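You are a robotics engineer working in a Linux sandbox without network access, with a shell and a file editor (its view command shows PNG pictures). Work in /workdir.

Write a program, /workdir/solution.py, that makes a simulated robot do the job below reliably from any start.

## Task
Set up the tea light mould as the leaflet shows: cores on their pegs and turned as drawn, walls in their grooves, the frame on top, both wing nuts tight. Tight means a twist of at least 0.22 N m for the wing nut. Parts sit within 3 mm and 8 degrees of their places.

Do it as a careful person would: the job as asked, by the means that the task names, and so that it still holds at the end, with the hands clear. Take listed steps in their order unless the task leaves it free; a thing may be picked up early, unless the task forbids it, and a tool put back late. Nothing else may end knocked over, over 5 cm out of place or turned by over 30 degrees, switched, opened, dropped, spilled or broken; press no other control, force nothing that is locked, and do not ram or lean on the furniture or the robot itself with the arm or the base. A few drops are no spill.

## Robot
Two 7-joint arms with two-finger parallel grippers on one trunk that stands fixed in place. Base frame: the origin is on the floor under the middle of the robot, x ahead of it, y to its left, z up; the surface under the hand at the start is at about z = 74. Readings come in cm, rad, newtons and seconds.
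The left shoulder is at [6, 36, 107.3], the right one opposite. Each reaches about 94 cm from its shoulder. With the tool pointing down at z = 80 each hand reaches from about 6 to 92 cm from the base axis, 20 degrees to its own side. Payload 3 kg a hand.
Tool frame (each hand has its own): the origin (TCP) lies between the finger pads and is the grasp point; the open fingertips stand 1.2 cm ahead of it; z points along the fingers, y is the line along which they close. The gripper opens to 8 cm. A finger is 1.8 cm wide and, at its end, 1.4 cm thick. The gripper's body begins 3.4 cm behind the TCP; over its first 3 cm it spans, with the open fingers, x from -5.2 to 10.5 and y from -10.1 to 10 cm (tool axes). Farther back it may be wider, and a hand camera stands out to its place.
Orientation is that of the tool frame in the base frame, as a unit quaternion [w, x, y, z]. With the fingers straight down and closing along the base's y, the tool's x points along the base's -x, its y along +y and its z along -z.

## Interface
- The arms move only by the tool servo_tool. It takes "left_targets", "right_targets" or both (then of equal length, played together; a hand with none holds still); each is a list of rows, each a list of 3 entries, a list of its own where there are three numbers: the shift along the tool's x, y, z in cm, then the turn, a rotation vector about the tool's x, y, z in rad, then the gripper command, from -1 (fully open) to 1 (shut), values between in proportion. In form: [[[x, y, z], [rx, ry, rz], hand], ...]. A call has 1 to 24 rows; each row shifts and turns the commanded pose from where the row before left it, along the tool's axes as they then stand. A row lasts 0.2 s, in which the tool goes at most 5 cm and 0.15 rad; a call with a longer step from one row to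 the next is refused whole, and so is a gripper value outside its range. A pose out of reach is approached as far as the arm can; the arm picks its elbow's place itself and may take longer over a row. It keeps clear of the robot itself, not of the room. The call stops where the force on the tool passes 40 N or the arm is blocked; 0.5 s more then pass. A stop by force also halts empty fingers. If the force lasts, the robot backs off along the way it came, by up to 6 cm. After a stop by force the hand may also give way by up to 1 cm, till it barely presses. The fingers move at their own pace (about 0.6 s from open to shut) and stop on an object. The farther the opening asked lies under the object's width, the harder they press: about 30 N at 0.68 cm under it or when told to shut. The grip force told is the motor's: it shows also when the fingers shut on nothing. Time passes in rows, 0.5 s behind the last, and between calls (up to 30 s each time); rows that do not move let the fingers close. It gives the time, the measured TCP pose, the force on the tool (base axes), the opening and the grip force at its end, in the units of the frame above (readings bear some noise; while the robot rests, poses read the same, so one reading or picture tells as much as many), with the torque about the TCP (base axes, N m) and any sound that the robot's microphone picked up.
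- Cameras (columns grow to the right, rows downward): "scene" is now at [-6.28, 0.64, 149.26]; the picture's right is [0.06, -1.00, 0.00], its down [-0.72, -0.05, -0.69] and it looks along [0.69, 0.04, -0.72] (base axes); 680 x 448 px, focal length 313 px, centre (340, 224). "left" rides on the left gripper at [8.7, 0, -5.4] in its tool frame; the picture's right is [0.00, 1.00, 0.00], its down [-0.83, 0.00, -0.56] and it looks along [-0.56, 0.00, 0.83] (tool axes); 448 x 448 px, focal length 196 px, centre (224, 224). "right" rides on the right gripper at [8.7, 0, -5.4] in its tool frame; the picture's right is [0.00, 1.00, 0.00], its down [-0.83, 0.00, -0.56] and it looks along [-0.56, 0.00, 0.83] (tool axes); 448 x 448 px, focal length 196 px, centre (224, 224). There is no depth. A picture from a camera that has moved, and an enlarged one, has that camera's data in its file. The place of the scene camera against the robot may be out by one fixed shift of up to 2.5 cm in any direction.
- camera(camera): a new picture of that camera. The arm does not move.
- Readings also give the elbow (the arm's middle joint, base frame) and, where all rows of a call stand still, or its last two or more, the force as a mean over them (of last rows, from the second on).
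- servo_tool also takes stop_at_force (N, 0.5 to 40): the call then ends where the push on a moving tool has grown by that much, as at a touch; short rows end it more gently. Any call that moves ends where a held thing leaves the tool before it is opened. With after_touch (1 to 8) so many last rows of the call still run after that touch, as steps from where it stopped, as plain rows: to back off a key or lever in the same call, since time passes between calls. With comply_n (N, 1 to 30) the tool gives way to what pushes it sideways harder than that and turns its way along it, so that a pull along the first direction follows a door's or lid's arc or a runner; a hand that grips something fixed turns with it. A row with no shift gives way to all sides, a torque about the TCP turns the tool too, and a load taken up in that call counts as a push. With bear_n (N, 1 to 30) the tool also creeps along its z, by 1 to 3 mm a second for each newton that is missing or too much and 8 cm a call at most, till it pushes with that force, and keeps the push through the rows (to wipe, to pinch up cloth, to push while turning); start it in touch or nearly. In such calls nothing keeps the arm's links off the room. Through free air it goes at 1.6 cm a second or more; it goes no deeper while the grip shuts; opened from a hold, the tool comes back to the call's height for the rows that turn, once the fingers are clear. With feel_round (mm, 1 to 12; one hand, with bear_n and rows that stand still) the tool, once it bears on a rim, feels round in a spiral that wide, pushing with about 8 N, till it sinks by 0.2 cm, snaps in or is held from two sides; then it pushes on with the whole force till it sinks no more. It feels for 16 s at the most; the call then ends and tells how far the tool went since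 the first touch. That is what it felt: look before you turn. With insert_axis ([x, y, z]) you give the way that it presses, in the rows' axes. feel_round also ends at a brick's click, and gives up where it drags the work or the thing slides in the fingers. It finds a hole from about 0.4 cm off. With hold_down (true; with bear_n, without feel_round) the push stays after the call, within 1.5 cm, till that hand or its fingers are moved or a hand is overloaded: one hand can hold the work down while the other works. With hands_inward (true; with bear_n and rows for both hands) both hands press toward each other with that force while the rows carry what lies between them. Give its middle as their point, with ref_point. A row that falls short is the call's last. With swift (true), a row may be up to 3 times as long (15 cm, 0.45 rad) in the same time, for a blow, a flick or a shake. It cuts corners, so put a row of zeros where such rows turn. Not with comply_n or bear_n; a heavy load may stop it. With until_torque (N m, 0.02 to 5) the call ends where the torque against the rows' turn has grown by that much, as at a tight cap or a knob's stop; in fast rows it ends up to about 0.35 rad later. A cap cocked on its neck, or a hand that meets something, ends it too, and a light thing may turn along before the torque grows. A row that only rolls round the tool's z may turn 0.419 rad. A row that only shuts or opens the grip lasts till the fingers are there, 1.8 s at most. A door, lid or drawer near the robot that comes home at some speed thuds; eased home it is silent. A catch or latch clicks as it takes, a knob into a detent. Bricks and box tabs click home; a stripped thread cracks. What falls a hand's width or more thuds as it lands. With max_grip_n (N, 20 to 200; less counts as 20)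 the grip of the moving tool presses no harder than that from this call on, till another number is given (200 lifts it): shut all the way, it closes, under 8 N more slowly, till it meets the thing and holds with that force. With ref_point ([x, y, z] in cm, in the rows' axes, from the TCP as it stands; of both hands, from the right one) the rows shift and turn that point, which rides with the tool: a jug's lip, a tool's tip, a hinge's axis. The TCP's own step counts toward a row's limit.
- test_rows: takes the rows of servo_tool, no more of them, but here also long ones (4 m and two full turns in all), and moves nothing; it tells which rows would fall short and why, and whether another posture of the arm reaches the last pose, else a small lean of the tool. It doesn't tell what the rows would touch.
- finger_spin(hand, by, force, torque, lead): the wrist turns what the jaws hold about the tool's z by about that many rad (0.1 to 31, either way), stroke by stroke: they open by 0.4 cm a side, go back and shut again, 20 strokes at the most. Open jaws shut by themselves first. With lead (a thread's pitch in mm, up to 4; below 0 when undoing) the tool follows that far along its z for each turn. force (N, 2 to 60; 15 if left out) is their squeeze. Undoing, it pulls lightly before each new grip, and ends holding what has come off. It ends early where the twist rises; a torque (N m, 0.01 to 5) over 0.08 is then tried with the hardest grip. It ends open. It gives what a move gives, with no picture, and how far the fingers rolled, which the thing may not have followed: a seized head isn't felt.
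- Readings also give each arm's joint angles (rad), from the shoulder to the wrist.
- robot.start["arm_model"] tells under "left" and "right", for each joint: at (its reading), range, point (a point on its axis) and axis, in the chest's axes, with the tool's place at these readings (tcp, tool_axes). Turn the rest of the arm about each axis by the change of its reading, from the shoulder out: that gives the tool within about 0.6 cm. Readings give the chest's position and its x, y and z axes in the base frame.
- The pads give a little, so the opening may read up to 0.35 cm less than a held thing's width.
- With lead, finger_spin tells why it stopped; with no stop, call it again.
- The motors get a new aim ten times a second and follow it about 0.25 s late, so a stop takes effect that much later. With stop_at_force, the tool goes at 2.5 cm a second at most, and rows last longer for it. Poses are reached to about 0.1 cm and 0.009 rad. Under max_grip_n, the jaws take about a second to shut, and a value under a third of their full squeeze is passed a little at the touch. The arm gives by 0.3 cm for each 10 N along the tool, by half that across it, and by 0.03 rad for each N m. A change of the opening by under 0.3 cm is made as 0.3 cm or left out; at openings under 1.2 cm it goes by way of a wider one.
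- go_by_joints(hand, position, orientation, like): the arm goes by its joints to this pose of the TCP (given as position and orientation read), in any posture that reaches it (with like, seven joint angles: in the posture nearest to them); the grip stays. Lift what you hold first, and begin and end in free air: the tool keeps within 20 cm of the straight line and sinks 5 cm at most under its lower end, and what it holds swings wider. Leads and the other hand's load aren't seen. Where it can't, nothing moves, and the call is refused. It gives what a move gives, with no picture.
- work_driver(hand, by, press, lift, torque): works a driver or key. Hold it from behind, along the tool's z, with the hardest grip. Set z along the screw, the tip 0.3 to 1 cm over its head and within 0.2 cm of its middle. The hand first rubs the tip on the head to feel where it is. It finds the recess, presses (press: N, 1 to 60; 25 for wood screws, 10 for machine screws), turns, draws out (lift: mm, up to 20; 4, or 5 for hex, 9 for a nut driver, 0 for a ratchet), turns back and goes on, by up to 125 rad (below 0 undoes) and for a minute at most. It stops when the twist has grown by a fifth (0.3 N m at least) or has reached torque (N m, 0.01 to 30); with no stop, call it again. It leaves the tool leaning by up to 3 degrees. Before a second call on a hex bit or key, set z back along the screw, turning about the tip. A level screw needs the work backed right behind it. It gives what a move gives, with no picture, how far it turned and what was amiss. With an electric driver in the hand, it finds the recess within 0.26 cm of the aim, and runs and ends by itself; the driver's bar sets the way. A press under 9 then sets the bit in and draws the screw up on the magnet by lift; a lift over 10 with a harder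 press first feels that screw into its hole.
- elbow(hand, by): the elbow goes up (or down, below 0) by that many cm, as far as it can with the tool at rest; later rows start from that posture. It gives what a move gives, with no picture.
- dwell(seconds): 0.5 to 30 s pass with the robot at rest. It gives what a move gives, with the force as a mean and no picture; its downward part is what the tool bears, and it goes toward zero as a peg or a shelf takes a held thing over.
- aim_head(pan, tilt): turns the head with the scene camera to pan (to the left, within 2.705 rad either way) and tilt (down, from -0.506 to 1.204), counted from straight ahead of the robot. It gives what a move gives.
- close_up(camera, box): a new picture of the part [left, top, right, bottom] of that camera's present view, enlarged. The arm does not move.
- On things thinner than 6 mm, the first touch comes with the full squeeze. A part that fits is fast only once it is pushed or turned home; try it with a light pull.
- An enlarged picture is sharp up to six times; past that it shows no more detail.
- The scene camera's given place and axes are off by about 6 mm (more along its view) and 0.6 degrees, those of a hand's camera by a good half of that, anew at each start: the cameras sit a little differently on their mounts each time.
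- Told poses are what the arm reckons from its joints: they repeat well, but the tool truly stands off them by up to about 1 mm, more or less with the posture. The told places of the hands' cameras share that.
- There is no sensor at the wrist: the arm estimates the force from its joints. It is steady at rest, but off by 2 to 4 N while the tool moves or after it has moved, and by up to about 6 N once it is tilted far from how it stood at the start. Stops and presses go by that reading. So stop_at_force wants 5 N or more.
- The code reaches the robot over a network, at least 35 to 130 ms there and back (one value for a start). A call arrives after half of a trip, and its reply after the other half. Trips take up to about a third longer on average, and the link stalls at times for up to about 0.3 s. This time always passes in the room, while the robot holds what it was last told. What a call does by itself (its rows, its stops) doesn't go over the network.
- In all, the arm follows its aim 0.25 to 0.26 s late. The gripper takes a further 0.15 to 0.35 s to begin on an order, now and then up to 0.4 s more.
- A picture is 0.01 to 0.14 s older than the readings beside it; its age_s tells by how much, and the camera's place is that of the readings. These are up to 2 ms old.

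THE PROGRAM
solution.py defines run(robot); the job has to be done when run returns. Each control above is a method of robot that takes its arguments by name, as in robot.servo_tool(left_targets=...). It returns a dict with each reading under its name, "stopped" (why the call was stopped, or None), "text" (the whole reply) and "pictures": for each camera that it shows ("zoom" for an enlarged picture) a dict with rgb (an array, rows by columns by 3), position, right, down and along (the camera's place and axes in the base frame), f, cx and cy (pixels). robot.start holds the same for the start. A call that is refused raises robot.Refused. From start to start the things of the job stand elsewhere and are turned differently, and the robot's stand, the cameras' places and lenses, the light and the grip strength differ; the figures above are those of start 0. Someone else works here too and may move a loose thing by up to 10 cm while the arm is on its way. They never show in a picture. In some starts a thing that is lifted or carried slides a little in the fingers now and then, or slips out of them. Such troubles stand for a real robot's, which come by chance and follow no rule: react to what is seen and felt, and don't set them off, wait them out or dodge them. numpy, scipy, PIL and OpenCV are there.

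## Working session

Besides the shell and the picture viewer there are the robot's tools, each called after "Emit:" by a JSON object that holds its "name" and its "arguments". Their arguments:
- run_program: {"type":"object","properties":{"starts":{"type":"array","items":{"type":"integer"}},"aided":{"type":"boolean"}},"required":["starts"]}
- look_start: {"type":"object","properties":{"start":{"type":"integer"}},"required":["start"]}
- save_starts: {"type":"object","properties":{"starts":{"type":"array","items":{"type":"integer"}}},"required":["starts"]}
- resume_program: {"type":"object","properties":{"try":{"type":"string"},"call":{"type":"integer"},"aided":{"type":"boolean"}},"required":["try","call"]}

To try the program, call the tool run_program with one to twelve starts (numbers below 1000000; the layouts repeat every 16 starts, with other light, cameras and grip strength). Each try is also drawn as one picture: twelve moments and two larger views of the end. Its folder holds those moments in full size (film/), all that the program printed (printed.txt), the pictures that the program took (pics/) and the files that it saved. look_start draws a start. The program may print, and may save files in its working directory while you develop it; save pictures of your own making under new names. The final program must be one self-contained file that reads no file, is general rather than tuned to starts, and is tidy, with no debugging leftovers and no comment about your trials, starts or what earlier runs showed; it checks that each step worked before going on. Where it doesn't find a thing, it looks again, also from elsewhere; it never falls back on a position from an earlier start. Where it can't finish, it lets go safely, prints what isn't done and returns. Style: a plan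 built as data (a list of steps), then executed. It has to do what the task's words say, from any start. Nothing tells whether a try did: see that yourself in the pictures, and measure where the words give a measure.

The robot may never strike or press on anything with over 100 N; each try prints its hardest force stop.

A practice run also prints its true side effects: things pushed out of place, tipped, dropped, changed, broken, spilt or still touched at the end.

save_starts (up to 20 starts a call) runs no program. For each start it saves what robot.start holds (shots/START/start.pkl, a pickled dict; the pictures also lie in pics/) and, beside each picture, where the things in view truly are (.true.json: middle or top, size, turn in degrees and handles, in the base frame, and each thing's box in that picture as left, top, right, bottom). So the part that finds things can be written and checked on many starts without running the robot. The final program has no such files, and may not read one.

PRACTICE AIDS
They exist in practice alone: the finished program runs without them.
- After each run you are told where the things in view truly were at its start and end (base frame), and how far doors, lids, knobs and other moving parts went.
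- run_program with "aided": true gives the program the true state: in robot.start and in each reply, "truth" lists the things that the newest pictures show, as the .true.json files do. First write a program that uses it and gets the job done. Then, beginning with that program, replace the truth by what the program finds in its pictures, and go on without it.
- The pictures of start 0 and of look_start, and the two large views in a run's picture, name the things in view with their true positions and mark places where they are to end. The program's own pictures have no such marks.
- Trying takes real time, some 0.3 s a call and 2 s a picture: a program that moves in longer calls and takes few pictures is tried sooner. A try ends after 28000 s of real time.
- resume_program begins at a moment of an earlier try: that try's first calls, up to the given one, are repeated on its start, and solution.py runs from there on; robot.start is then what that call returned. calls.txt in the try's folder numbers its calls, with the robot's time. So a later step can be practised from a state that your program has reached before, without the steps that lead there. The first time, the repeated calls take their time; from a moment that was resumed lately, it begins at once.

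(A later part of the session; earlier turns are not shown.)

```bash
cd /workdir && cat src/c_vision.py
```

```text
# ---------------------------------------------------------------- pictures

# Colours as (log red / green, log blue / green), in light and in shade.
SHADES = [("purple", 0.1, 0.29), ("wood", 0.11, -0.2), ("grey", 0.01, 0.02), ("wood", 0.2, -0.45),
          ("pink", 0.36, 0.14), ("pink", 0.8, 0.2), ("blue", -0.4, 0.36), ("blue", -1.0, 0.5),
          ("yellow", 0.08, -0.7), ("yellow", 0.25, -1.4), ("green", -0.45, -0.2),
          ("orange", 0.55, -0.55)]


def chroma(rgb):
    return np.log((rgb[..., [0, 2]] + 4) / (rgb[..., 1:2] + 4))


def colour_cast(picture):
    """The shift of a camera's colours that shows most of the board, the table and grey at once."""
    seen = chroma(cv2.GaussianBlur(np.asarray(picture["rgb"], np.float32), (0, 0), 1)).reshape(-1, 2)
    shifts, score = np.linspace(-0.305, 0.305, 62), 0
    for (_, a, b), width in zip(SHADES, (2, 3, 5)):
        counts = np.histogram2d(*seen.T, bins=(shifts + a, shifts + b))[0]
        score = score + np.log(cv2.GaussianBlur(counts, (0, 0), width) + 1)
    return shifts[list(np.unravel_index(score.argmax(), score.shape))] + 0.005


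def in_sight(eye, points, bodies, grow=0.0):
    """Which of the points none of the bodies hides."""
    clear = np.ones(len(points), bool)
    if len(points):
        middle = points.mean(0)
        size = np.linalg.norm(points - middle, axis=1).max() + grow
        for solid, at in bodies:
            way, to = middle - eye, apply(at, solid.middle) - eye
            if np.linalg.norm(to - way * np.clip(to @ way / (way @ way), 0, 1)) < size + solid.radius:
                back = inverse(at)
                clear &= ~solid.hides(apply(back, eye), apply(back, points), grow)
    return clear


class Thing:
    """Something of a known kind at a pose in the room."""

    def __init__(self, kind, at):
        self.kind, self.pose = kind, at
        self.socket_seen = len(kind.variants) <= 2

    @property
    def middle(self):
        return apply(self.pose, self.kind.pivot)

    @property
    def skin(self):
        return apply(self.pose, self.kind.solid.skin)

    @property
    def body(self):
        return self.kind.solid, self.pose


class View:
    """A picture with its camera's pose, and the bodies known to stand in front of the camera."""

    def __init__(self, picture, cast, mount=np.eye(4), bodies=()):
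        self.rgb = np.asarray(picture["rgb"], np.float32)
        axes = np.c_[picture["right"], picture["down"], picture["along"]]
        self.told = pose(picture["position"], Rotation.from_matrix(axes).as_matrix())
        self.pose = self.told @ mount
        self.f, self.centre = picture["f"], np.array([picture["cx"], picture["cy"]]) - 0.5
        self.size = np.array(self.rgb.shape[1::-1])
        self.bodies = list(bodies)
        self.blurs, self.drawn = {}, {}
        smooth = self.blurred(0.7)
        colours = chroma(smooth) - np.float32(cast)
        self.shade = np.argmin([np.sum((colours - np.float32(s[1:])) ** 2, -1) for s in SHADES], axis=0)
        self.shade[smooth.min(-1) > 240] = [s[0] for s in SHADES].index("grey")
        self.lit = smooth.max(-1) > 25

    @property
    def eye(self):
        return self.pose[:3, 3]

    def blurred(self, sigma):
        sigma = 2 ** (round(2 * np.log2(sigma)) / 2)
        if sigma not in self.blurs:
            self.blurs[sigma] = cv2.GaussianBlur(self.rgb, (0, 0), sigma)
        return self.blurs[sigma]

    def mask(self, colour):
        return np.array([s[0] == colour for s in SHADES])[self.shade] & self.lit

    def project(self, points):
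        """Pixels of the points, and the pixels to a cm there (0 behind the camera)."""
        local = apply(inverse(self.pose), points)
        scale = self.f / np.maximum(local[..., 2], 0.5)
        return self.centre + local[..., :2] * scale[..., None], scale * (local[..., 2] > 0.5)

    def shows(self, points, border=0):
        uv, scale = self.project(points)
        return (scale > 0) & np.all((uv >= border) & (uv <= self.size - 1 - border), axis=-1)

    def sample(self, image, points):
        """The image at the points, 0 where they lie outside it."""
        u, v = np.clip(self.project(points)[0].round(), 0, self.size - 1).astype(int).T
        return image[v, u] * self.shows(points)

    def onto(self, pixels, height):
        """Where the pixels' rays meet a level plane."""
        rays = np.c_[(pixels - self.centre) / self.f, np.ones(len(pixels))] @ self.pose[:3, :3].T
        return self.eye + rays * (height - self.eye[2]) / np.minimum(rays[:, 2:], -1e-3)

    def silhouette(self, bodies, grow=0.0):
        image = np.zeros(self.rgb.shape[:2], np.uint8)
        for solid, at in bodies:
            for piece in solid.pieces:
                uv, scale = self.project(apply(at, piece))
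                if scale.any():
                    hull = cv2.convexHull(np.round(16 * uv.clip(-5000, 5000)).astype(np.int32))
                    cv2.fillConvexPoly(image, hull, 1, shift=4)
                    if grow:
                        width = int(np.clip(2 * grow * np.median(scale), 1, 60))
                        cv2.polylines(image, [hull], True, 1, width, shift=4)
        return image > 0

    def known_edges(self, things):
        """The pixels near the edges that the things show."""
        key = b"".join(t.pose.tobytes() for t in things)
        if key not in self.drawn:
            image = np.zeros(self.rgb.shape[:2], np.uint8)
            for thing in things:
                points = apply(thing.pose, thing.kind.solid.edges(apply(inverse(thing.pose), self.eye))[0])
                points = points[self.shows(points)]
                points = points[self.clear(points, [t.body for t in things if t is not thing], 0)]
                for uv, scale in zip(*self.project(points)):
                    cv2.circle(image, tuple(uv.round().astype(int).tolist()), int(2 + 0.16 * scale), 1, -1)
            self.drawn = {key: image > 0}
        return self.drawn[key]

    def clear(self, points, others=(), grow=0.08):
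        return in_sight(self.eye, points, self.bodies + list(others), grow)


# ---------------------------------------------------------------- fitting shapes to pictures


class Edges:
    """The edges of a posed solid in a view, each point matched with the nearest step in colour.

    miss is how far (cm) each point must move along its normal to lie on that step.
    """

    def __init__(self, view, solid, at, reach, others=()):
        p, m, outline, marked = solid.edges(apply(inverse(at), view.eye))
        p, m = apply(at, p), m @ at[:3, :3].T
        uv, scale = view.project(p)
        span = np.maximum(reach * scale, 2.0)
        keep = view.shows(p, span[:, None])
        keep[keep] = view.clear(p[keep], others)
        p, m, uv, scale, span = (v[keep] for v in (p, m, uv, scale, span))
        self.p, self.m, self.scale, self.outline, self.marked = p, m, scale, outline[keep], marked[keep]
        self.miss, self.found = np.zeros(len(p)), np.zeros(len(p), bool)
        if not len(p):
            return
        across = (m @ view.pose[:3, :3])[:, :2]
        slant, across = np.linalg.norm(across, axis=1), unit(across)
        k = np.linspace(-1.25, 1.25, 31)
        sigma = max(0.7, np.median(span) / 12)
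        profile = 0
        for aside in (-1.5, 0, 1.5):
            middle = uv + aside * across[:, ::-1] * (1, -1)
            xy = (middle[:, None] + across[:, None] * np.outer(span, k)[..., None]).astype(np.float32)
            profile = profile + cv2.remap(view.blurred(sigma), xy, None, cv2.INTER_CUBIC,
                                          borderMode=cv2.BORDER_REPLICATE) / 3
        slope = np.linalg.norm(profile[:, 2:] - profile[:, :-2], axis=2) * 6 / span[:, None]
        peak = (slope[:, 1:-1] > slope[:, :-2]) & (slope[:, 1:-1] >= slope[:, 2:])
        score = np.sqrt(slope[:, 1:-1]) * peak * np.exp(-1.2 * k[2:-2] ** 2)
        j, i = score.argmax(1) + 1, np.arange(len(p))
        a, b, c = slope[i, j - 1], slope[i, j], slope[i, j + 1]
        self.miss = (k[j + 1] + (a - c) / np.minimum(a - 2 * b + c, -1e-6) / 24) * span * slant / scale
        self.found = (score.max(1) > 0) & (b * max(1, sigma) > 5)

    @property
    def support(self):
        return self.found * np.exp(-(self.miss / np.hypot(0.05, 0.8 / self.scale)) ** 2)


def spread(across, up, tilt, yaw):
    """How sure a pose is beforehand, as a weight for each of its six steps."""
    return np.diag(1 / np.array([across, across, up, tilt, tilt, yaw]) ** 2)


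def fit(solid, at, views, weights, reaches, others=(), prior=None, mount=None):
    """The pose that lays the solid's edges on the pictures' edges, kept near the prior one.

    Given the mount of the views' camera, this is corrected too and returned after the pose.
    """
    centred = pose(solid.middle)
    prior = at if prior is None else prior
    for reach in reaches:
        rows, misses, sure = [], [], []
        for view in views:
            e = Edges(view, solid, at, reach, others)
            p, m = e.p[e.found], e.m[e.found]
            own = m @ view.pose[:3, :3]
            rows.append(np.c_[m, np.cross(p - apply(at, solid.middle), m),
                              -own, np.cross(own, apply(inverse(view.pose), p))])
            misses.append(e.miss[e.found])
            sure.append(0.3 / (0.02 ** 2 + 1 / e.scale[e.found] ** 2))
        count = 6 if mount is None else 12
        A, miss, sure = np.vstack(rows)[:, :count], np.concatenate(misses), np.concatenate(sure)
        W = np.diag(np.r_[np.zeros(6), [4.0] * 3, [1e4] * 3])[:count, :count]
        W[:6, :6] = weights
        off = difference(at @ centred, prior @ centred)
        if mount is not None:
            off = np.r_[off, difference(mount, np.eye(4))]
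        step = np.zeros(count)
        for _ in range(5):
            w = sure / (1 + ((miss - A @ step) / (0.4 * reach)) ** 2) ** 2
            step = np.linalg.solve(A.T @ (A * w[:, None]) + W, A.T @ (w * miss) - W @ off)
        at = nudged(at @ centred, step[:6]) @ inverse(centred)
        if mount is not None:
            mount = mount @ pose(step[6:9], turn(step[9:]))
            for view in views:
                view.pose = view.told @ mount
    return at if mount is None else (at, mount)


class Match:
    """How well a kind at a pose agrees with the views."""

    def __init__(self, kind, at, views, others=()):
        self.pose = at
        support, marks, filled = [], [], []
        for view in views:
            e = Edges(view, kind.solid, at, 0.1, others)
            support.append(e.support)
            marks.append(e.support[e.marked])
            inner = e.p[e.outline] - e.m[e.outline] * np.maximum(0.12, 1.5 / e.scale[e.outline, None])
            filled.append(view.sample(view.mask(kind.colour), inner))
        support, marks, filled = (np.concatenate(v) for v in (support, marks, filled))
        self.edges = support.sum() / (len(support) + 10)
        self.colour = filled.sum() / (len(filled) + 5)
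        self.evidence = np.sum(support - 0.4) + 4 * np.sum(marks - 0.5)
        self.marks = marks.sum() / (len(marks) + 3)
        self.score = self.edges * (0.5 + 0.5 * max(self.colour, 0.6 * kind.shiny))


def outline_slopes(view, colour, things, near, step):
    """Maps of the rims of a colour's patches that the known things leave unexplained.

    The first holds the rim's outward normal as a complex number. Where the colour tells nothing, in
    front of known things of that colour, the second holds the squared normal of any edge.
    """
    mask = cv2.morphologyEx(view.mask(colour).astype(np.float32), cv2.MORPH_OPEN, np.ones((3, 3)))
    sigma = np.clip(0.7 * step * view.project(near)[1], 0.8, 20)
    soft = cv2.GaussianBlur(mask, (0, 0), sigma)
    slope = cv2.Sobel(soft, -1, 1, 0) + 1j * cv2.Sobel(soft, -1, 0, 1)
    hand = view.silhouette(view.bodies, grow=0.5 * step + 0.1)
    blind = view.silhouette([t.body for t in things if t.kind.colour == colour], grow=0.5 * step + 0.1)
    bright = np.log(view.blurred(1.0).sum(-1) + 30)
    edge = cv2.Sobel(bright, -1, 1, 0) + 1j * cv2.Sobel(bright, -1, 0, 1)
    edge = edge ** 2 / (np.abs(edge) ** 2 + 0.04) * ~view.known_edges(things)
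    edge = cv2.GaussianBlur(np.dstack([edge.real, edge.imag]), (0, 0), sigma) @ [1, 1j] * max(1, 0.5 * sigma)
    edge *= (blind & ~hand & ~view.silhouette([t.body for t in things if t.kind is LEAFLET], 2)) / (1 + np.abs(edge))
    maps = [-slope * sigma * 0.31 * ~(blind | hand)] + [1.5 * edge] * bool(edge.any())
    return [np.pad(m.astype(np.complex64), 1) for m in maps]


def sweep(solid, poses, offsets, views, slopes, count=48):
    """For each pose and each offset from it, how well the outline lies on the maps' rims."""
    parallel = np.sum(np.abs(solid.t @ solid.t.T) > 0.99, axis=1)
    draw = np.random.default_rng(0).exponential(size=len(parallel)) * parallel ** 0.7
    pick = np.argsort(draw + 1e6 * solid.marked)[:6 * count]
    p, t, n1, n2 = solid.p[pick], solid.t[pick], solid.n1[pick], solid.n2[pick]
    total = np.zeros((len(poses), len(offsets)), np.float32)
    for view, maps in zip(views, slopes):
        shifts = (offsets @ view.pose[:3, :3]).astype(np.float32)
        for first in range(0, len(poses), 32):
            seen = inverse(view.pose) @ poses[first:first + 32]
            sight = inverse(seen)[:, None, :3, 3] - p
            outline = (np.sum(sight * n1, -1) > 0) != (np.sum(sight * n2, -1) > 0)
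            k = np.argsort(~outline, axis=1, kind="stable")[:, :count]
            m = np.cross(t[k], np.take_along_axis(sight, k[..., None], 1))
            m *= np.sign(np.sum(m * (n1 + n2)[k], -1, keepdims=True))
            m = unit((m @ np.swapaxes(seen[:, :3, :3], 1, 2))[..., :2]) @ [1, -1j]
            used = np.take_along_axis(outline, k, 1)
            share = used / (used.sum(1, keepdims=True) + 1)
            local = apply(seen, p[k]).astype(np.float32)
            x, y, z = (local[..., i, None] + shifts[:, i] for i in range(3))
            scale = np.float32(view.f) / np.maximum(z, 0.5)
            u = np.clip(x * scale + np.float32(view.centre[0] + 1.5), 0, view.size[0] + 1).astype(np.int32)
            v = np.clip(y * scale + np.float32(view.centre[1] + 1.5), 0, view.size[1] + 1).astype(np.int32)
            pixels = v * (view.size[0] + 2) + u
            for power, image in enumerate(maps, 1):
                normals = (share * m ** power).astype(np.complex64)
                total[first:first + 32] += (normals[:, None] @ image.ravel()[pixels])[:, 0].real
    return total


def lattice(*halves, step):
    axes = [np.arange(-round(h / step), round(h / step) + 1) * step for h in halves]
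    return np.array(list(itertools.product(*axes)))


def resting_turns(kind, step):
    """The kind's rests at every heading, so finely that no corner is farther off than the step."""
    count = int(np.ceil(2 * np.pi * kind.solid.radius / step / 12)) * 12
    turns = np.array([turn(2 * np.pi * k / count * Z) @ R for R in kind.rests for k in range(count)])
    return turns[distinct(turns, kind.alike[:, :3, :3], 1.2 * np.pi / count)]


def best_poses(kind, poses, offsets, scores, count):
    """The best scoring poses that are not the same over again, with their scores."""
    found = []
    for i in np.argsort(-scores.max(1))[:30 * count]:
        at = shifted(poses[i], offsets[scores[i].argmax()])
        if len(found) < count and all(mismatch(kind, at, other) > 0.9 for other, _ in found):
            found.append((at, scores[i].max()))
    return found


def mismatch(kind, A, B, turns=None):
    """How far the kind's corners lie apart at most between two poses, up to its symmetry."""
    corners = box(*np.c_[kind.solid.low, kind.solid.high].ravel())
    turns = kind.alike if turns is None else turns
    return np.linalg.norm(apply(A @ turns, corners) - apply(B, corners), axis=-1).max(-1).min()


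def jostled(kind, at, width, count):
    """Poses turned at random about the pivot, so that the corners move by about the width."""
    half = (kind.solid.high - kind.solid.low) / 2
    vectors = CHANCE.normal(size=(count, 3)) * width / np.hypot(np.roll(half, 1), np.roll(half, 2))
    return at @ pose(kind.pivot, turn(vectors)) @ pose(-kind.pivot)


def refined(kind, at, views, others, weights, reach=0.35, prior=None):
    reaches = [r for r in (0.7, 0.5, 0.35, 0.25, 0.17, 0.12, 0.08) if r <= reach]
    at = fit(kind.solid, at, views, weights, reaches, others, prior)
    return Match(kind, at, views, others)


def tracked(kind, at, views, others, weights, enough=0.62, tries=16, width=0.35):
    """The match of a thing that should be near the pose, tried from about it where it is poor."""
    best = max((refined(kind, at, views, others, weights, reach) for reach in (0.17, 0.5)),
               key=lambda m: m.edges)
    for start in jostled(kind, at, width, tries):
        if best.edges < enough:
            start = shifted(start, CHANCE.normal(size=3) * 0.7 * width)
            best = max(best, refined(kind, start, views, others, weights, prior=at), key=lambda m: m.edges)
    return best


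def best_variant(kind, at, views, others, like):
    """Of the poses with this outline, the one whose details the views bear out.

    Where they do not tell, it is the one most like the given pose.
    """
    matches = [Match(kind, at @ v, views, others) for v in kind.alike]
    return max(matches, key=lambda m: m.evidence - apart(m.pose, like)[1])
```

```bash
cd /workdir && cat src/d_world.py
```

```text
# ---------------------------------------------------------------- what stands where

ON_BOARD = spread(1, 0.01, 0.002, 0.3)


class World:
    """The board, the leaflet, the side wall, the mould's base and the parts, as last seen."""

    def __init__(self):
        self.board = self.leaflet = self.base = None
        self.wall_y = -np.inf
        self.loose, self.placed = [], []

    def things(self, but=()):
        known = [self.leaflet, self.base] + self.placed + self.loose
        return [t for t in known if t is not None and t not in but]

    def bodies(self, but=()):
        return [t.body for t in self.things(but)]

    def placed_bodies(self):
        return [t.body for t in self.placed]

    def points(self, but=()):
        return np.vstack([t.skin for t in self.things(but)])

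    def seat(self, step):
        """Where a step's part belongs; for a cross wall, as the grooved walls stand."""
        seat = self.base.pose @ step.place
        walls = [t.pose for t in self.placed if t.kind is WALL]
        if step.kind is CROSS and len(walls) == 2:
            grooves = np.array([(x, 0.2, 4.5) for x in (-9, -3, 3, 9)])
            ends = [min(apply(at, grooves), key=lambda p: np.linalg.norm(p - seat[:3, 3])) for at in walls]
            ends = sorted(apply(inverse(seat), np.array(ends)) * (1, 1, 0), key=lambda p: p[1])
            seat = seat @ pose(np.mean(ends, axis=0), swing(Y, ends[1] - ends[0]))
        return seat

    def move_base(self, at):
        """Sets the base's pose, and takes along what is mounted on it."""
        for thing in self.placed:
            thing.pose = at @ inverse(self.base.pose) @ thing.pose
        self.base.pose = at

    def inset(self, points):
        """How far within the board's rim the points lie, seen from above."""
        local = apply(inverse(self.board.pose), points)
        return (BOARD.solid.high[:2] - np.abs(local[..., :2])).min(-1)

    def floor(self, points, grow=0.0):
        return np.where(self.inset(points) > -grow, BOARD_TOP, TABLE_TOP)

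    def headroom(self, points):
        """How far the points stay from the table, the board and the side wall."""
        board = np.maximum(points[..., 2] - BOARD_TOP, -self.inset(points))
        return np.minimum(np.minimum(board, points[..., 2] - TABLE_TOP), points[..., 1] - self.wall_y)

    def find_board(self, views):
        spots = lattice(45, 70, 0, step=1.0) + (60, 0, BOARD_TOP)
        purple = sum(v.sample(v.mask("purple"), spots).astype(int) for v in views)
        purple = (purple > 0.5 * sum(v.shows(spots).astype(int) for v in views)).reshape(91, 141)
        _, labels, sizes, _ = cv2.connectedComponentsWithStats(purple.astype(np.uint8))
        if len(sizes) < 2 or sizes[1:, 4].max() < 600:
            return False
        spots = spots[labels.ravel() == 1 + sizes[1:, 4].argmax(), :2]
        (x, y), (a, b), angle = cv2.minAreaRect(spots.astype(np.float32))
        heading = (np.radians(angle + 90 * (a < b)) % np.pi) - np.pi
        at = pose((x, y, TABLE_TOP), turn(heading * Z))
        self.board = Thing(BOARD, fit(BOARD.solid, at, views, spread(3, 0.01, 0.001, 0.1), (2, 1, 0.6)))
        self.leaflet = Thing(LEAFLET, self.board.pose @ pose(36 * Y))
        return True

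    def find_side_wall(self, views):
        """The table ends at a wall on the right, where its wood gives way to grey."""
        y = np.arange(self.board.middle[1] - 42, -100, -0.5)
        wood, seen = 0, 0
        for x in self.board.middle[0] + np.arange(-12, 13, 4):
            line = np.c_[np.full(len(y), x), y, np.full(len(y), TABLE_TOP)]
            for view in views:
                shown = view.shows(line) & view.clear(line)
                seen, wood = seen + shown, wood + (shown & view.sample(view.mask("wood"), line))
        self.wall_y = y[np.argmax(np.cumsum(wood - 0.5 * seen))] + 1.0

    def find_leaflet(self, views):
        turns = turn(np.outer(np.radians(np.arange(-40, 41, 4)), Z)) @ self.board.pose[:3, :3]
        behind = apply(self.board.pose, 36 * Y)
        slopes = [outline_slopes(v, "grey", self.things([self.leaflet]), behind, 1.2)[:1] for v in views]
        poses, offsets = LEAFLET.lying(turns, *behind[:2], TABLE_TOP), lattice(14, 30, 0, step=1.0)
        scores = sweep(LEAFLET.solid, poses, offsets, views, slopes, count=120)
        self.leaflet = Thing(LEAFLET, best_poses(LEAFLET, poses, offsets, scores, 1)[0][0])

    def floors(self, spot, size):
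        """The heights at which a thing of the size may lie about a spot: table, board or mould."""
        floors = {float(self.floor(spot, grow)) for grow in (-3, 3)}
        if self.base and BASE.plain.distance(apply(inverse(self.base.pose), spot) * (1, 1, 0)) < 2 + 0.4 * size:
            top = max([BOARD_TOP + 2.5] + [t.skin[:, 2].max() for t in self.placed if t.kind is not NUT])
            floors |= set(np.arange(BOARD_TOP + 0.75, top + 0.4, 0.75))
        return np.array(sorted(floors))

    def rest_search(self, kind, spot, half, step, views, slopes, count):
        """The best outlines of a thing that lies level about a spot, with their scores."""
        poses = kind.lying(resting_turns(kind, 1.5 * step), *spot[:2], 0)
        lifts = np.outer(self.floors(spot, kind.solid.radius), Z)
        offsets = (lattice(half, half, 0, step=step) + lifts[:, None]).reshape(-1, 3)
        return best_poses(kind, poses, offsets, sweep(kind.plain, poses, offsets, views, slopes, 32), count)

    def scan(self, kind, count, views, margin=12):
        """Up to so many things of the kind that wide views show and that are not yet known."""
        others, known = self.bodies(), self.things()
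        step = 0.4 if kind is NUT else 0.5
        slopes = [outline_slopes(v, kind.colour, known, self.board.middle, step) for v in views]
        spots = apply(self.board.pose, lattice(41 + margin, 17 + margin, 0, step=0.7) + 1.5 * Z)
        spots = spots[spots[:, 1] > self.wall_y + 2]
        if self.base:
            spots = np.vstack([spots, apply(self.base.pose, lattice(14, 6, 2.8, step=0.7) + 4.5 * Z)])
        rims = sum(v.sample(np.abs(sum(s)[1:-1, 1:-1]) > 0.4, spots).astype(int) for v, s in zip(views, slopes))
        seen = sum(v.shows(spots).astype(int) for v in views)
        inward = circle(min(kind.solid.high[:2]), 8)[:, None]
        tiles = np.unique(np.round((spots[rims > 0.4 * seen, :2] + inward).reshape(-1, 2) / 6), axis=0) * 6
        found, things = [], []
        for x, y in tiles:
            spot = np.array([x, y, BOARD_TOP])
            showing = [(v, s) for v, s in zip(views, slopes) if v.shows(spot, -30)]
            if showing:
                found += self.rest_search(kind, spot, 3, step, *zip(*showing), 1)
        for at, score in sorted(found, key=lambda f: -f[1]):
            if score > 0.4 and len(things) < count and self.vacant(kind, at, things):
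                at = fit(kind.plain, at, views, spread(1, 0.1, 0.01, 1), (0.6, 0.45, 0.3), others)
                if Match(kind, at, views, others).colour > 0.3:
                    things.append(Thing(kind, at))
        return things

    def locate(self, thing, views):
        """The best match for a thing about where it was: as it was, lying level, or lying anyhow."""
        kind, known, near = thing.kind, self.things([thing]), thing.middle
        others, long = self.bodies([thing]), kind.solid.radius > 5
        step, free = 0.4 if long else 0.25, spread(2, 1, 0.5, 1)

        def best(poses):
            matches = [refined(kind, at, views, others, free) for at in poses]
            return max(matches, key=lambda m: m.score - max(0, self.sunk(thing, m.pose) - 0.25))

        def slopes(cell):
            return [outline_slopes(v, kind.colour, known, near, cell) for v in views]

        starts = [at for at, _ in self.rest_search(kind, near, 3, step, views, slopes(step), 4)]
        match = best([thing.pose] + starts)
        if match.score < 0.62 or self.sunk(thing, match.pose) > 0.25:
            starts.append(match.pose)
            for width, count, cell in ((3.0, 1500, 0.7), (1.2, 800, 0.4), (0.4, 400, 0.25)):
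                cell *= 1.4 if long else 1
                poses = np.vstack([starts] + [jostled(kind, at, width, count // len(starts)) for at in starts])
                offsets = lattice(*[(1 + (width > 2)) * cell] * 3, step=cell)
                scores = sweep(kind.plain, poses, offsets, views, slopes(cell))
                starts = [at for at, _ in best_poses(kind, poses, offsets, scores, 10)]
            match = best([match.pose] + starts)
        match = best_variant(kind, match.pose, views, others, thing.pose)
        match = refined(kind, match.pose, views, others, free, 0.17)
        hover = self.headroom(apply(match.pose, kind.solid.corners)).min()
        for at, weights in ((self.laid(kind, match.pose), ON_BOARD),
                            (shifted(match.pose, -hover * Z), spread(1, 0.01, 0.1, 0.1))):
            if mismatch(kind, at, match.pose) < 0.45:
                resting = refined(kind, at, views, others, weights, 0.17)
                if resting.edges > match.edges - 0.06:
                    return resting
        return match

    def sunk(self, thing, at):
        """How deep a thing at the pose would stand in the table, the board or the mould."""
        skin = apply(at, thing.kind.solid.skin)
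        solids = [t.body for t in [self.base] + self.placed if t is not thing]
        return -min([self.headroom(skin).min()] + [s.distance(apply(inverse(T), skin)).min() for s, T in solids])

    def laid(self, kind, at):
        """The nearest pose in which the kind lies level on the board or the table."""
        ups = np.array([v[:3, :3] @ R[2] for R in kind.rests for v in kind.alike]) @ at[:3, :3].T
        up, pivot = ups[ups[:, 2].argmax()], apply(at, kind.pivot)
        return kind.lying(swing(up, Z) @ at[:3, :3], *pivot[:2], self.floor(pivot))

    def vacant(self, kind, at, more):
        """Whether a thing of the kind could lie there beside those known."""
        pivot = apply(at, kind.pivot)
        points = np.vstack([t.skin for t in self.things() + more])
        at = shifted(at, np.outer((0, 0.8), Z))
        twins = [t for t in self.things() + more if t.kind is kind and np.linalg.norm(t.middle - pivot) < 1.8]
        return not twins and kind.solid.room(at, points).max() > -0.4
```

```bash
cd /workdir && cat src/e_arm.py src/f_planner.py
```

```text
# ---------------------------------------------------------------- the arms

CAMERA = pose((8.7, 0, -5.4), turn(-0.594 * Y) @ np.c_[Y, -X, Z])
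CAMERA_FOCUS, CAMERA_SIZE = 196.0, 448
PALM_FRONT = Solid(PALM.pieces[:1], step=3)
# Balls that hold an arm: share of the way from elbow to wrist, offset towards the trunk, radius.
LINKS = np.array([(0, -5.5, 6), (0, 5.5, 6), (0.2, 0, 6), (0.4, 0, 6), (0.6, 2, 6), (0.8, 7, 5), (1, 7, 5.5),
                  (1, 0, 7.5)])
GRIP_FORCE = 35


class Trouble(Exception):
    """A step did not go as meant."""


class Lost(Trouble):
    """A thing is not where it was thought to be."""

    def __init__(self, thing, how="is not where it was"):
        super().__init__(f"the {thing.kind.name} {how}")
        self.thing = thing


class Load:
    """A thing in a hand: grasp is the tool's pose in the thing's own axes."""

    def __init__(self, thing, grasp, width):
        self.thing, self.grasp, self.width = thing, grasp, width


class Arm:
    """One arm with its gripper and camera, and a model of its joints."""

    def __init__(self, robot, side, readings):
        self.robot, self.side, self.readings = robot, side, readings
        self.sign = 1 if side == "left" else -1
        model = robot.start["arm_model"][side]
        chest = pose(robot.start["chest position"], np.transpose(robot.start["chest axes"]))
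        self.points, self.axes = apply(chest, model["point"]), unit(model["axis"]) @ chest[:3, :3].T
        self.zero_tool = chest @ pose(model["tcp"], np.transpose(model["tool_axes"]))
        self.zero, self.limits = np.array(model["at"]), np.array(model["range"])
        self.aim, self.opening, self.load = self.tool, FULL_GAP, None
        self.mount, self.cast = np.eye(4), colour_cast(robot.start["pictures"][side])

    # ------------------------------------------------------------ readings

    @property
    def tool(self):
        w, x, y, z = self.readings[self.side + "_orientation"]
        return pose(self.readings[self.side + "_position"], Rotation.from_quat([x, y, z, w]).as_matrix())

    @property
    def gap(self):
        return self.readings[self.side + "_finger_gap"]

    @property
    def order(self):
        return float(1 - self.opening / 4)

    @property
    def joints(self):
        return np.array(self.readings[self.side + "_joint angles"])

    @property
    def bodies(self):
        return [(PALM_FRONT, self.tool)] + [(FINGER, T) for T in finger_poses(self.tool, self.gap)]

    def holding(self):
        """The present grasp, as the one offer to move the load."""
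        return {self: (self.load.grasp[None], np.array([self.load.width]), np.zeros(1))}

    # ------------------------------------------------------------ the model

    def forward(self, q):
        """Tool poses, and each joint's point and axis, for rows of joint angles."""
        T, points, axes = np.eye(4), [], []
        for k in range(7):
            R = turn(np.outer(q[:, k] - self.zero[k], self.axes[k]))
            T = T @ pose(self.points[k] - R @ self.points[k], R)
            points.append(apply(T, self.points[k]))
            axes.append(T[:, :3, :3] @ self.axes[k])
        return T @ self.zero_tool, np.stack(points, 1), np.stack(axes, 1)

    def solve(self, tools, margin=0.2):
        """Joint angles for tool poses, with the elbow up, and which of the poses they reach."""
        home = np.array([0, 0.3, 0, 2.0, 0, 0.7, 0])
        q = np.tile(home, (len(tools), 1))
        for turn_number in range(30):
            T, points, axes = self.forward(q)
            z = T[:, :3, 2]
            miss = np.c_[(tools - T)[:, :3, 3] / 30, np.cross(z, tools[:, :3, 2])]
            turning = axes - z[:, None] * np.sum(axes * z[:, None], -1, keepdims=True)
            J = np.concatenate([np.cross(axes, T[:, None, :3, 3] - points) / 30, turning], -1)[:, :6]
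            pull = (home - q)[:, :6] * (0.3 if turn_number < 22 else 0)
            want = miss - np.einsum("njk,nj->nk", J, pull)
            normal = np.swapaxes(J, 1, 2) @ J + 0.003 * np.eye(6)
            step = pull + (J @ np.linalg.solve(normal, want[..., None]))[..., 0]
            q[:, :6] += step / np.maximum(1, np.abs(step).max(1, keepdims=True) / 0.4)
            q = q.clip(self.limits[:, 0] + 0.06, self.limits[:, 1] - 0.06)
            q[:, 3] = q[:, 3].clip(0.6, None)
        roll = np.arctan2(np.sum(np.cross(T[:, :3, 0], tools[:, :3, 0]) * axes[:, 6], -1),
                          np.sum(T[:, :3, 0] * tools[:, :3, 0], -1))
        middle, half = self.limits[6].mean(), np.ptp(self.limits[6]) / 2
        q[:, 6] = middle + (roll - middle + np.pi) % (2 * np.pi) - np.pi
        return q, (np.linalg.norm(miss, axis=1) < 0.006) & (np.abs(q[:, 6] - middle) < half - margin)

    def track(self, tools):
        """The joint angles with which the arm will follow the poses: it moves its joints least."""
        rows = [self.joints]
        for tool in np.repeat(tools, 2, axis=0):
            T, points, axes = (v[0] for v in self.forward(rows[-1][None]))
            J = np.c_[np.cross(axes, T[:3, 3] - points), 30 * axes].T
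            rows.append(rows[-1] + np.linalg.pinv(J) @ (difference(tool, T) * np.repeat((1, 30), 3)))
        return np.array(rows[2::2])

    def slack(self, q):
        return np.minimum(q - self.limits[:, 0], self.limits[:, 1] - q)

    def strain(self, q):
        """A cost for postures near the stretched arm or a joint's limit."""
        return 6 * np.maximum(0, 1.1 - q[:, 3]) + 4 * np.maximum(0, 0.5 - self.slack(q)).sum(1)

    def links(self, q):
        """The middles of the balls of LINKS."""
        _, points, axes = self.forward(q)
        return np.stack([(1 - s) * points[:, 3] + s * points[:, 5] - self.sign * aside * axes[:, 5 if s else 3]
                         for s, aside, _ in LINKS], 1)

    def skin(self, tool=None, q=None):
        """Points on the hand and the arm, as they stand or at a pose."""
        tool, q = (self.tool, self.joints) if tool is None else (tool, q)
        ball = unit(lattice(1, 1, 1, step=0.5))
        arm = self.links(q[None])[0][:, None] + LINKS[:, 2, None, None] * ball
        hand = [apply(tool, PALM.skin)] + [apply(T, FINGER.skin) for T in finger_poses(tool, self.gap)]
        return np.vstack(hand + list(arm))

    # ------------------------------------------------------------ moving

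    def call(self, name, **arguments):
        reply = getattr(self.robot, name)(**arguments)
        self.readings.update(reply)
        if self.load is not None:
            self.load.thing.pose = self.tool @ inverse(self.load.grasp)
        return reply

    def follow(self, path, step=4.5, **options):
        """Moves through the poses; tells why it stopped early, if it did."""
        poses = [self.aim]
        for goal in path:
            poses += between(poses[-1], goal, step, 0.14 if self.load is None else 0.1)
        rows = [inverse(A) @ B for A, B in zip(poses, poses[1:])]
        rows = [[row[:3, 3].tolist(), turn_vector(row[:3, :3]).tolist(), self.order] for row in rows]
        for first in range(0, len(rows), 24):
            reply = self.call("servo_tool", **{self.side + "_targets": rows[first:first + 24]}, **options)
            if reply["stopped"]:
                self.aim = self.tool
                self.check_load()
                return reply["stopped"]
        self.aim = poses[-1]
        off = difference(self.tool, self.aim)
        if np.linalg.norm(off[:3]) > 0.4 or np.linalg.norm(off[3:]) > 0.04:
            self.aim = self.tool
            return "the arm fell short"
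        self.aim = nudged(self.aim, 0.3 * off)
        self.check_load()
        return None

    def check_load(self):
        if self.load is not None and self.gap < self.load.width - 0.7:
            thing, self.load = self.load.thing, None
            raise Lost(thing, "slipped out of the fingers")

    def go(self, *path, step=4.5, **options):
        stopped = self.follow(path, step, **options)
        if stopped:
            raise Trouble(f"a move of the {self.side} arm ended early: {stopped}")

    def straighten(self):
        """Brings the elbow back on top, from where it has wandered, with the tool where it is."""
        q, reached = self.solve(self.aim[None], margin=0)
        count = int(np.abs(q[0] - self.joints).max() / 0.25 + 0.2) * reached[0]
        x, y, z, w = Rotation.from_matrix(self.aim[:3, :3]).as_quat().tolist()
        for like in np.linspace(self.joints, q[0], count + 1)[1:]:
            with contextlib.suppress(self.robot.Refused):
                self.call("go_by_joints", hand=self.side, position=self.aim[:3, 3].tolist(),
                          orientation=[w, x, y, z], like=like.tolist())
            self.check_load()

    def press(self, force, **options):
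        """Creeps straight down till the tool bears with the force."""
        still = [[[0, 0, 0], [0, 0, 0], self.order]] * 5
        reply = self.call("servo_tool", **{self.side + "_targets": still}, bear_n=force,
                          insert_axis=(-self.tool[2, :3]).tolist(), **options)
        self.aim = self.tool
        self.check_load()
        return reply

    def set_gap(self, gap, **options):
        self.opening = min(gap, FULL_GAP)
        still = [[[0, 0, 0], [0, 0, 0], self.order]] * 3
        self.call("servo_tool", **{self.side + "_targets": still}, **options)

    def shut(self):
        self.set_gap(0, max_grip_n=GRIP_FORCE)

    # ------------------------------------------------------------ looking

    def view(self, about=None, radius=0.0):
        """The hand camera's picture, or its enlarged part that shows a ball."""
        if about is None:
            picture = self.call("camera", camera=self.side)["pictures"][self.side]
        else:
            local = apply(inverse(self.tool @ CAMERA @ self.mount), about)
            scale = CAMERA_FOCUS / max(local[2], 1.0)
            half = np.clip(radius * scale * np.linalg.norm(local) / max(local[2], 1.0), 38, CAMERA_SIZE / 2)
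            u, v = np.clip(CAMERA_SIZE / 2 + scale * local[:2], half, CAMERA_SIZE - half)
            frame = [int(u - half), int(v - half), int(u + half), int(v + half)]
            picture = self.call("close_up", camera=self.side, box=frame)["pictures"]["zoom"]
        return View(picture, self.cast, self.mount, self.bodies)
# ---------------------------------------------------------------- planning

SAFE_HEIGHT = BOARD_TOP + 5.4
PICK_SLACK, RELEASE_SLACK = 1.0, 0.6
REGRASP_COST = 5.0


def tilt(tools):
    return np.arccos(np.clip(-tools[..., 2, 2], -1, 1))


def way_out(tool):
    """The direction nearest to up in which open jaws slide off what lies between them."""
    return unit(Z - tool[:3, 1] * tool[2, 1])


def headed(heading, pitch=0.0):
    """The tool pointing down, turned about the vertical, and pitched so that its camera rises."""
    return turn(np.multiply.outer(heading, Z)) @ turn(np.multiply.outer(pitch, Y)) @ DOWN


def crossing(A, B, laps, back):
    """Poses from A to B that bow back towards the robot, turning the short or the long way round."""
    leans = [turn_vector(swing(-Z, T[:3, 2])) for T in (A, B)]
    a, b = (turn(-lean) @ T[:3, :3] @ DOWN for lean, T in zip(leans, (A, B)))
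    round_by = turn_vector(b @ a.T)[2]
    round_by -= 2 * np.pi * laps * np.sign(round_by)
    length = np.linalg.norm((B - A)[:3, 3]) + 2 * abs(back)
    count = int(2 + max(length / 4.2, (abs(round_by) + np.linalg.norm(leans[1] - leans[0])) / 0.095))
    s = np.linspace(0, 1, count)[:, None]
    R = turn(leans[0] + s * (leans[1] - leans[0])) @ turn(s * round_by * Z) @ a @ DOWN
    return pose(A[:3, 3] + s * (B - A)[:3, 3] - back * np.sin(np.pi * s) ** 0.5 * X, R)


def least_cost(offers):
    return min(costs.min() for _, _, costs in offers.values())


class Move:
    """An arm takes a thing by a grasp and puts it at a pose, which may be its seat."""

    def __init__(self, cost=np.inf, arm=None, grasp=None, width=None, to=None, home=False):
        self.cost, self.arm, self.grasp, self.width, self.to, self.home = cost, arm, grasp, width, to, home

    def __lt__(self, other):
        return self.cost < other.cost


class Planner:
    """Chooses grasps, places, viewpoints and ways that keep the arms clear of what is known."""

    def __init__(self, world, arms):
        self.world, self.arms = world, arms

    def other(self, arm):
        return self.arms[arm is self.arms[0]]

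    def parking(self, arm):
        return pose((46, max(40 * arm.sign, self.world.wall_y + 17), 112), DOWN)

    def obstacles(self, arm, but=(), parked=True):
        """Points on the known things and on the other arm, parked or as it stands."""
        other = self.other(arm)
        rest = self.parking(other)
        skin = other.skin(rest, other.solve(rest[None])[0][0]) if parked else other.skin()
        held = [arm.load.thing] if arm.load else []
        return np.vstack([self.world.points(held + list(but)), skin])

    def room(self, solid, poses, points, most):
        hull = solid.skin if solid is FINGER else solid.corners
        room = np.minimum(self.world.headroom(apply(poses, hull)).min(-1), most)
        room[room > 0] = np.minimum(room[room > 0], solid.room(poses[room > 0], points, most))
        return room

    def link_room(self, arm, q, points):
        balls = arm.links(q)
        gaps = np.minimum(cKDTree(points).query(balls, distance_upper_bound=15)[0], self.world.headroom(balls))
        return (gaps - LINKS[:, 2]).min(-1)

    def ease(self, arm, tools, gaps, points, most_tilt=1.0):
        """A cost for the hand at each pose, infinite where it cannot stand."""
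        cost = 2.5 * tilt(tools) + 4 * np.abs(tools[:, 2, 1])
        cost += 0.08 * np.maximum(0, -arm.sign * tools[:, 1, 3])
        gaps = np.minimum(np.broadcast_to(gaps, len(tools)), FULL_GAP)
        k = np.flatnonzero((tilt(tools) < most_tilt) & (np.abs(tools[:, 2, 1]) < 0.65))
        for solid, poses, least, ample in [(FINGER, T, 0.08, 0.5) for T in finger_poses(tools, gaps)] + [
                (PALM, tools, 0.25, 1.5)]:
            room = self.room(solid, poses[k], points, ample)
            cost[k] += 2.5 * ((ample - room) / (ample - least)) ** 2
            k = k[room > least]
        result = np.full(len(tools), np.inf)
        if len(k):
            q, reached = arm.solve(tools[k])
            room = self.link_room(arm, q, points)
            reached &= arm.solve(shifted(tools[k], 5 * Z))[1]
            cost[k] += arm.strain(q) + 0.5 * np.maximum(0, 4 - room)
            result[k] = np.where(reached & (room > 0.5), cost[k], np.inf)
        return result

    # ------------------------------------------------------------ ways

    def clearance(self, arm, tools, points):
        """How far the hand and its load stay from the points, and how low they reach."""
        gaps = [arm.gap] if arm.load else [arm.gap, arm.opening]
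        bodies = [(PALM, tools)] + [(FINGER, T) for gap in gaps for T in finger_poses(tools, gap)]
        if arm.load:
            bodies.append((arm.load.thing.kind.solid, tools @ inverse(arm.load.grasp)))
        room = np.min([self.room(solid, poses, points, 2.0) for solid, poses in bodies], axis=0)
        return room, np.min([apply(poses, solid.corners)[..., 2].min(-1) for solid, poses in bodies], axis=0)

    def raised(self, arm, tool):
        """The pose straight above at which the hand and its load may travel."""
        tools = shifted(tool, np.outer(np.arange(0, 18, 0.5), Z))
        room, lowest = self.clearance(arm, tools, self.obstacles(arm, parked=False))
        return tools[np.argmax(np.minimum(room, 1.2) - 10 * (lowest < SAFE_HEIGHT))]

    def route(self, arm, goal):
        """Poses that lead clear of everything to the goal or, if that is too low, to above it."""
        points = self.obstacles(arm, parked=False)
        ends = np.array([arm.aim, self.raised(arm, goal)])
        need = min(1.0, self.clearance(arm, ends, points)[0].min() - 0.1)
        link_need = min(0.0, self.link_room(arm, arm.joints[None], points)[0] - 0.3)
        heights = ends[:, 2, 3]
        tops = [0] + [heights.max() + rise for rise in (0, 2, 4.5, 8, 14, 22)]
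        for top, back in sorted(itertools.product(tops, (0, 7, -7, 15, -15)),
                                key=lambda c: max(c[0], tops[1]) + 0.5 * abs(c[1])):
            A, B = shifted(ends, np.outer(np.maximum(top - heights, 0), Z))
            for laps in (0, 1):
                path = np.array([ends[0], *between(ends[0], A, 4, 1), *crossing(A, B, laps, back)[1:],
                                 *between(B, ends[1], 4, 1)])
                q, reached = arm.solve(path, margin=0.08)
                smooth = np.abs(np.diff(q[:, 6])).max() < 1 and abs(q[0, 6] - arm.joints[6]) < 2
                if not (smooth and reached[np.argmax(reached):].all() and reached[-1]):
                    continue
                halves = [nudged(P, difference(Q, P) / 2) for P, Q in zip(path, path[1:])]
                room, lowest = self.clearance(arm, np.vstack([path, halves]), points)
                if room.min() > need and lowest.min() > min(SAFE_HEIGHT, lowest[0]) - 0.5:
                    q = arm.track(path)
                    if arm.slack(q).min() > 0 and self.link_room(arm, q, points).min() > link_need:
                        return [T for T, before in zip(path[1:], path) if not np.allclose(T, before)]
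        raise Trouble(f"no clear way for the {arm.side} arm")

    def viewpoints(self, arm, thing, count, least=15.0):
        """The cost of, and the tool poses for, views of a thing from directions well apart."""
        near = max(least, 1.45 * thing.kind.solid.radius)
        heading, pitch, distance = np.array(list(itertools.product(
            np.arange(16) * np.pi / 8, (0.35, 0, -0.3), (near, 1.25 * near, 1.7 * near)))).T
        R = headed(heading, pitch)
        eyes = thing.middle - distance[:, None] * (R @ CAMERA[:3, 2])
        tools = pose(eyes - R @ CAMERA[:3, 3], R)
        points = self.obstacles(arm)
        cost = self.ease(arm, tools, FULL_GAP, points) - 2 * tilt(tools) + 4 * (distance / near - 1)
        room, lowest = self.clearance(arm, tools, points)
        cost[(room < 1.5) | (lowest < SAFE_HEIGHT)] = np.inf
        skin = thing.skin[::9]
        for k in np.flatnonzero(np.isfinite(cost)):
            cost[k] += 10 * np.mean(~in_sight(eyes[k], skin, self.world.bodies([thing] + self.world.placed)))
        sights, roll = unit(eyes - thing.middle), arm.solve(tools)[0][:, 6]
        cost += CHANCE.uniform(0, 0.5, len(cost))
        total, chosen, last = 0, [], arm.joints[6]
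        for _ in range(count):
            price = cost + 0.5 * np.abs(roll - last)
            k = price.argmin()
            if np.isfinite(price[k]):
                chosen.append(tools[k])
            total, last = total + price[k], roll[k]
            cost = cost + 25 * np.maximum(0, 0.8 - np.arccos(np.clip(sights @ sights[k], -1, 1))) ** 2 / 0.8
        return total, chosen

    def showings(self, arm):
        """Pairs of tool poses in which the other hand's camera sees the underside of the load."""
        viewer, pairs = self.other(arm), []
        lean = turn(-arm.sign * 1.0 * X) @ turn(np.outer(np.arange(12) * np.pi / 6, Z))
        R = turn(arm.sign * np.outer((0.6, 0.75, 0.9), X)) @ headed(arm.sign * np.pi / 2)
        for x, y, z in itertools.product((44, 51, 58), (0, 10), (87, 90, 94, 100)):
            spot = np.array([x, arm.sign * y, z])
            shows = pose(spot, lean) @ arm.load.grasp
            points = self.obstacles(arm)
            cost = self.ease(arm, shows, arm.gap, points, 1.6) - 3 * shows[:, 2, 0]
            room, lowest = self.clearance(arm, shows, points)
            cost[(room < 1.9) | (lowest < SAFE_HEIGHT)] = np.inf
            show = shows[cost.argmin()]
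            looks = pose(spot - R @ (20 * CAMERA[:3, 2] + CAMERA[:3, 3]), R)
            points = np.vstack([self.world.points(), arm.skin(show, arm.solve(show[None])[0][0])])
            price = self.ease(viewer, looks, FULL_GAP, points, 1.6) - 4 * tilt(looks)
            room, lowest = self.clearance(viewer, looks, points)
            price[(room < 1.9) | (lowest < SAFE_HEIGHT)] = np.inf
            pairs.append((cost.min() + price.min() + 0.3 * z, show, looks[price.argmin()]))
        return [pair[1:] for pair in sorted(pairs, key=lambda p: p[0])[:3] if np.isfinite(pair[0])]

    # ------------------------------------------------------------ grasps and places

    def offers(self, thing, doubt=0.0, gone=(), come=()):
        """For each arm (grasps, widths, costs) to take the thing, with some others gone or come."""
        kind, offers = thing.kind, {}
        holds = list(zip(kind.grasps, kind.widths, kind.costs))
        if kind is NUT and thing.pose[2, 2] < 0.7:
            holds += tip_pinches(thing.pose)
        grasps, widths, costs = (np.array(v) for v in zip(*holds))
        for arm in self.arms:
            points = np.vstack([self.obstacles(arm, [thing, *gone])] + [t.skin for t in come])
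            cost = costs + self.ease(arm, thing.pose @ grasps, widths + PICK_SLACK, points)
            offers[arm] = grasps, widths, cost + doubt * CHANCE.random(len(cost))
        return offers

    def releases(self, arm, thing, poses, grasps, gaps, most_tilt=1.0):
        """The ease of each grasp (columns) at each pose of the thing (rows)."""
        tools = (poses[:, None] @ grasps).reshape(-1, 4, 4)
        cost = self.ease(arm, tools, np.tile(gaps, len(poses)), self.obstacles(arm, [thing]), most_tilt)
        return cost.reshape(len(poses), len(grasps))

    def seatings(self, arm, thing, step, grasps, widths):
        """For each grasp the least cost of letting the thing go in its seat, and its pose then."""
        seat = self.world.seat(step)
        poses = np.array([shifted(seat @ T, short * Z) for T in step.turns for short in step.shortfalls])
        cost = self.releases(arm, thing, poses, grasps, widths + RELEASE_SLACK, step.most_tilt)
        tools = poses[:, None] @ grasps
        cost += 3 * tilt(tools) + 3 * np.tile(step.shortfalls, len(step.turns))[:, None]
        cost[np.linalg.norm((tools - seat)[..., :2, 3], axis=-1) > step.most_offset] = np.inf
        return cost.min(0), poses[cost.argmin(0)]

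    def free_spots(self, thing, count):
        """Places on the board with room about them, not far out of the thing's way."""
        world, size = self.world, thing.kind.solid.radius
        spots = apply(world.board.pose, lattice(39, 15, 0, step=3))
        room = cKDTree(world.points([thing])[:, :2]).query(spots[:, :2])[0]
        detour = sum(np.linalg.norm(spots - t.middle, axis=1) for t in (thing, world.base))
        score = np.minimum(room, size + 9) + 3 * np.minimum(world.inset(spots), 6) - 0.08 * detour
        chosen = []
        for _ in range(count):
            chosen.append(spots[score.argmax()])
            score[np.linalg.norm(spots - chosen[-1], axis=1) < 10] = -np.inf
        return chosen

    def above_floor(self, at, grasps, gaps):
        """How freely each grasp stays off the board with the thing at the pose: 0 to 1, or less."""
        tools = at @ grasps
        fingers = [apply(T, FINGER.corners)[..., 2].min(-1) for T in finger_poses(tools, gaps)]
        palm = apply(tools, PALM.corners)[..., 2].min(-1)
        room = np.minimum((np.min(fingers, axis=0) - BOARD_TOP - 0.08) / 0.4, (palm - BOARD_TOP - 0.25) / 1.2)
        return np.where(tilt(tools) < 1, np.minimum(room, 1), -1)

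    def cheapest(self, thing, poses, offers, slack):
        """For each pose of the thing, all with the same side up, the cheapest offer that suits it."""
        moves = [Move() for _ in poses]
        for arm, (grasps, widths, costs) in offers.items():
            tools, room = poses[0] @ grasps, self.above_floor(poses[0], grasps, widths + slack)
            order = np.argsort(costs + 2.5 * tilt(tools) + 2.5 * (1 - room) ** 2)
            order = order[(room[order] > 0) & np.isfinite(costs[order])]
            k = order[np.unique(tools[order, :3, 0].round(1), axis=0, return_index=True)[1]]
            k = order[np.isin(order, k)][:14]
            if len(k):
                cost = self.releases(arm, thing, poses, grasps[k], widths[k] + slack) + costs[k]
                moves = [min(move, Move(row[j], arm, grasps[k[j]], widths[k[j]], at))
                         for move, row, j, at in zip(moves, cost, cost.argmin(1), poses)]
        return moves

    def rightings(self, thing, poses, offers, slack):
        """Like cheapest, for a nut: let go near upright it drops onto its foot, else it comes nearer."""
        moves = [Move() for _ in poses]
        pitches = headed(0.0, np.arange(-0.7, 1.12, 0.05))
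        for arm, (grasps, widths, costs) in offers.items():
            ways = []
            for k in np.argsort(costs)[:min(80, np.isfinite(costs).sum())]:
                leaning = NUT.lying(pitches @ grasps[k, :3, :3].T, 0, 0, 0)
                tools = leaning @ grasps[k]
                fingers = apply(finger_poses(tools, widths[k] + slack)[0], FINGER.corners)[..., 2].min(-1)
                drop = np.maximum(0, 0.4 - np.minimum(apply(tools, PALM.corners)[..., 2].min(-1), fingers + 0.25))
                lean = np.arccos(np.clip(leaning[:, 2, 2], -1, 1))
                price = np.where((lean < 0.6) & (drop < 0.15), 10 * lean ** 2, 10 + 6 * lean) + 8 * drop
                for j in np.argsort(price + 2 * tilt(tools))[:3:2]:
                    ways.append((price[j] + costs[k], k, shifted(leaning[j], drop[j] * Z)))
            for price, k, leaning in sorted(ways, key=lambda way: way[0])[:12]:
                cost = price + self.releases(arm, thing, poses @ leaning, grasps[[k]], widths[[k]] + slack, 1.15)
                moves = [min(move, Move(c, arm, grasps[k], widths[k], at @ leaning))
                         for move, c, at in zip(moves, cost[:, 0], poses)]
        return moves

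    def stops(self, thing, spots, finishes):
        """For each side that may be up: poses on the spots, and what it costs to go on from there."""
        kind, world, stops = thing.kind, self.world, []
        for rest in kind.set_downs:
            turns = turn(np.outer(np.arange(12) * np.pi / 6, Z)) @ rest
            poses = np.vstack([kind.lying(turns, *spot[:2], BOARD_TOP) for spot in spots])
            inside = world.inset(apply(poses, kind.solid.corners)).min(-1) > 0.5
            poses = poses[inside & (kind.solid.room(poses, world.points([thing])) > 1.5)]
            if len(poses):
                cost = np.array([move.cost for move in self.cheapest(thing, poses, finishes, PICK_SLACK)])
                if np.isfinite(cost).any():
                    k = np.isfinite(cost)
                    stops.append((poses[k], cost[k] + REGRASP_COST + 2 * kind.upset(rest)))
        return stops

    def leading_to(self, thing, stops):
        """For each arm and grasp, the cost of finishing by way of one of the stops."""
        kind, finishes = thing.kind, {}
        for arm in self.arms:
            total = np.full(len(kind.grasps), np.inf)
            for poses, onward in stops:
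                k = np.flatnonzero(self.above_floor(poses[0], kind.grasps, kind.widths + RELEASE_SLACK) > 0)
                some = CHANCE.permutation(len(poses))[:16]
                cost = self.releases(arm, thing, poses[some], kind.grasps[k], kind.widths[k] + RELEASE_SLACK)
                total[k] = np.minimum(total[k], (cost + onward[some, None]).min(0))
            finishes[arm] = kind.grasps, kind.widths, total + kind.costs
        return finishes

    def next_move(self, thing, step, offers, aside=False):
        """The move into the seat or else to a place from which the seat is best reached."""
        kind, best = thing.kind, Move()
        for arm, (grasps, widths, costs) in offers.items():
            k = np.flatnonzero(np.isfinite(costs))
            if len(k) and not aside:
                cost, poses = self.seatings(arm, thing, step, grasps[k], widths[k])
                j = np.argmin(cost + costs[k])
                best = min(best, Move(cost[j] + costs[k[j]], arm, grasps[k[j]], widths[k[j]], poses[j], True))
        if best.cost < REGRASP_COST + 4 or least_cost(offers) == np.inf:
            return best
        finishes = {arm: (kind.grasps, kind.widths,
                          kind.costs + self.seatings(arm, thing, step, kind.grasps, kind.widths)[0])
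                    for arm in self.arms}
        reaching = self.rightings if kind is NUT else self.cheapest
        for spot_count in (5, 8, 8):
            stops = self.stops(thing, self.free_spots(thing, spot_count), finishes)
            for poses, onward in stops:
                for move, cost in zip(reaching(thing, poses, offers, RELEASE_SLACK), onward):
                    move.cost += cost
                    best = min(best, move)
            if np.isfinite(best.cost):
                break
            finishes = self.leading_to(thing, stops)
        return best
```

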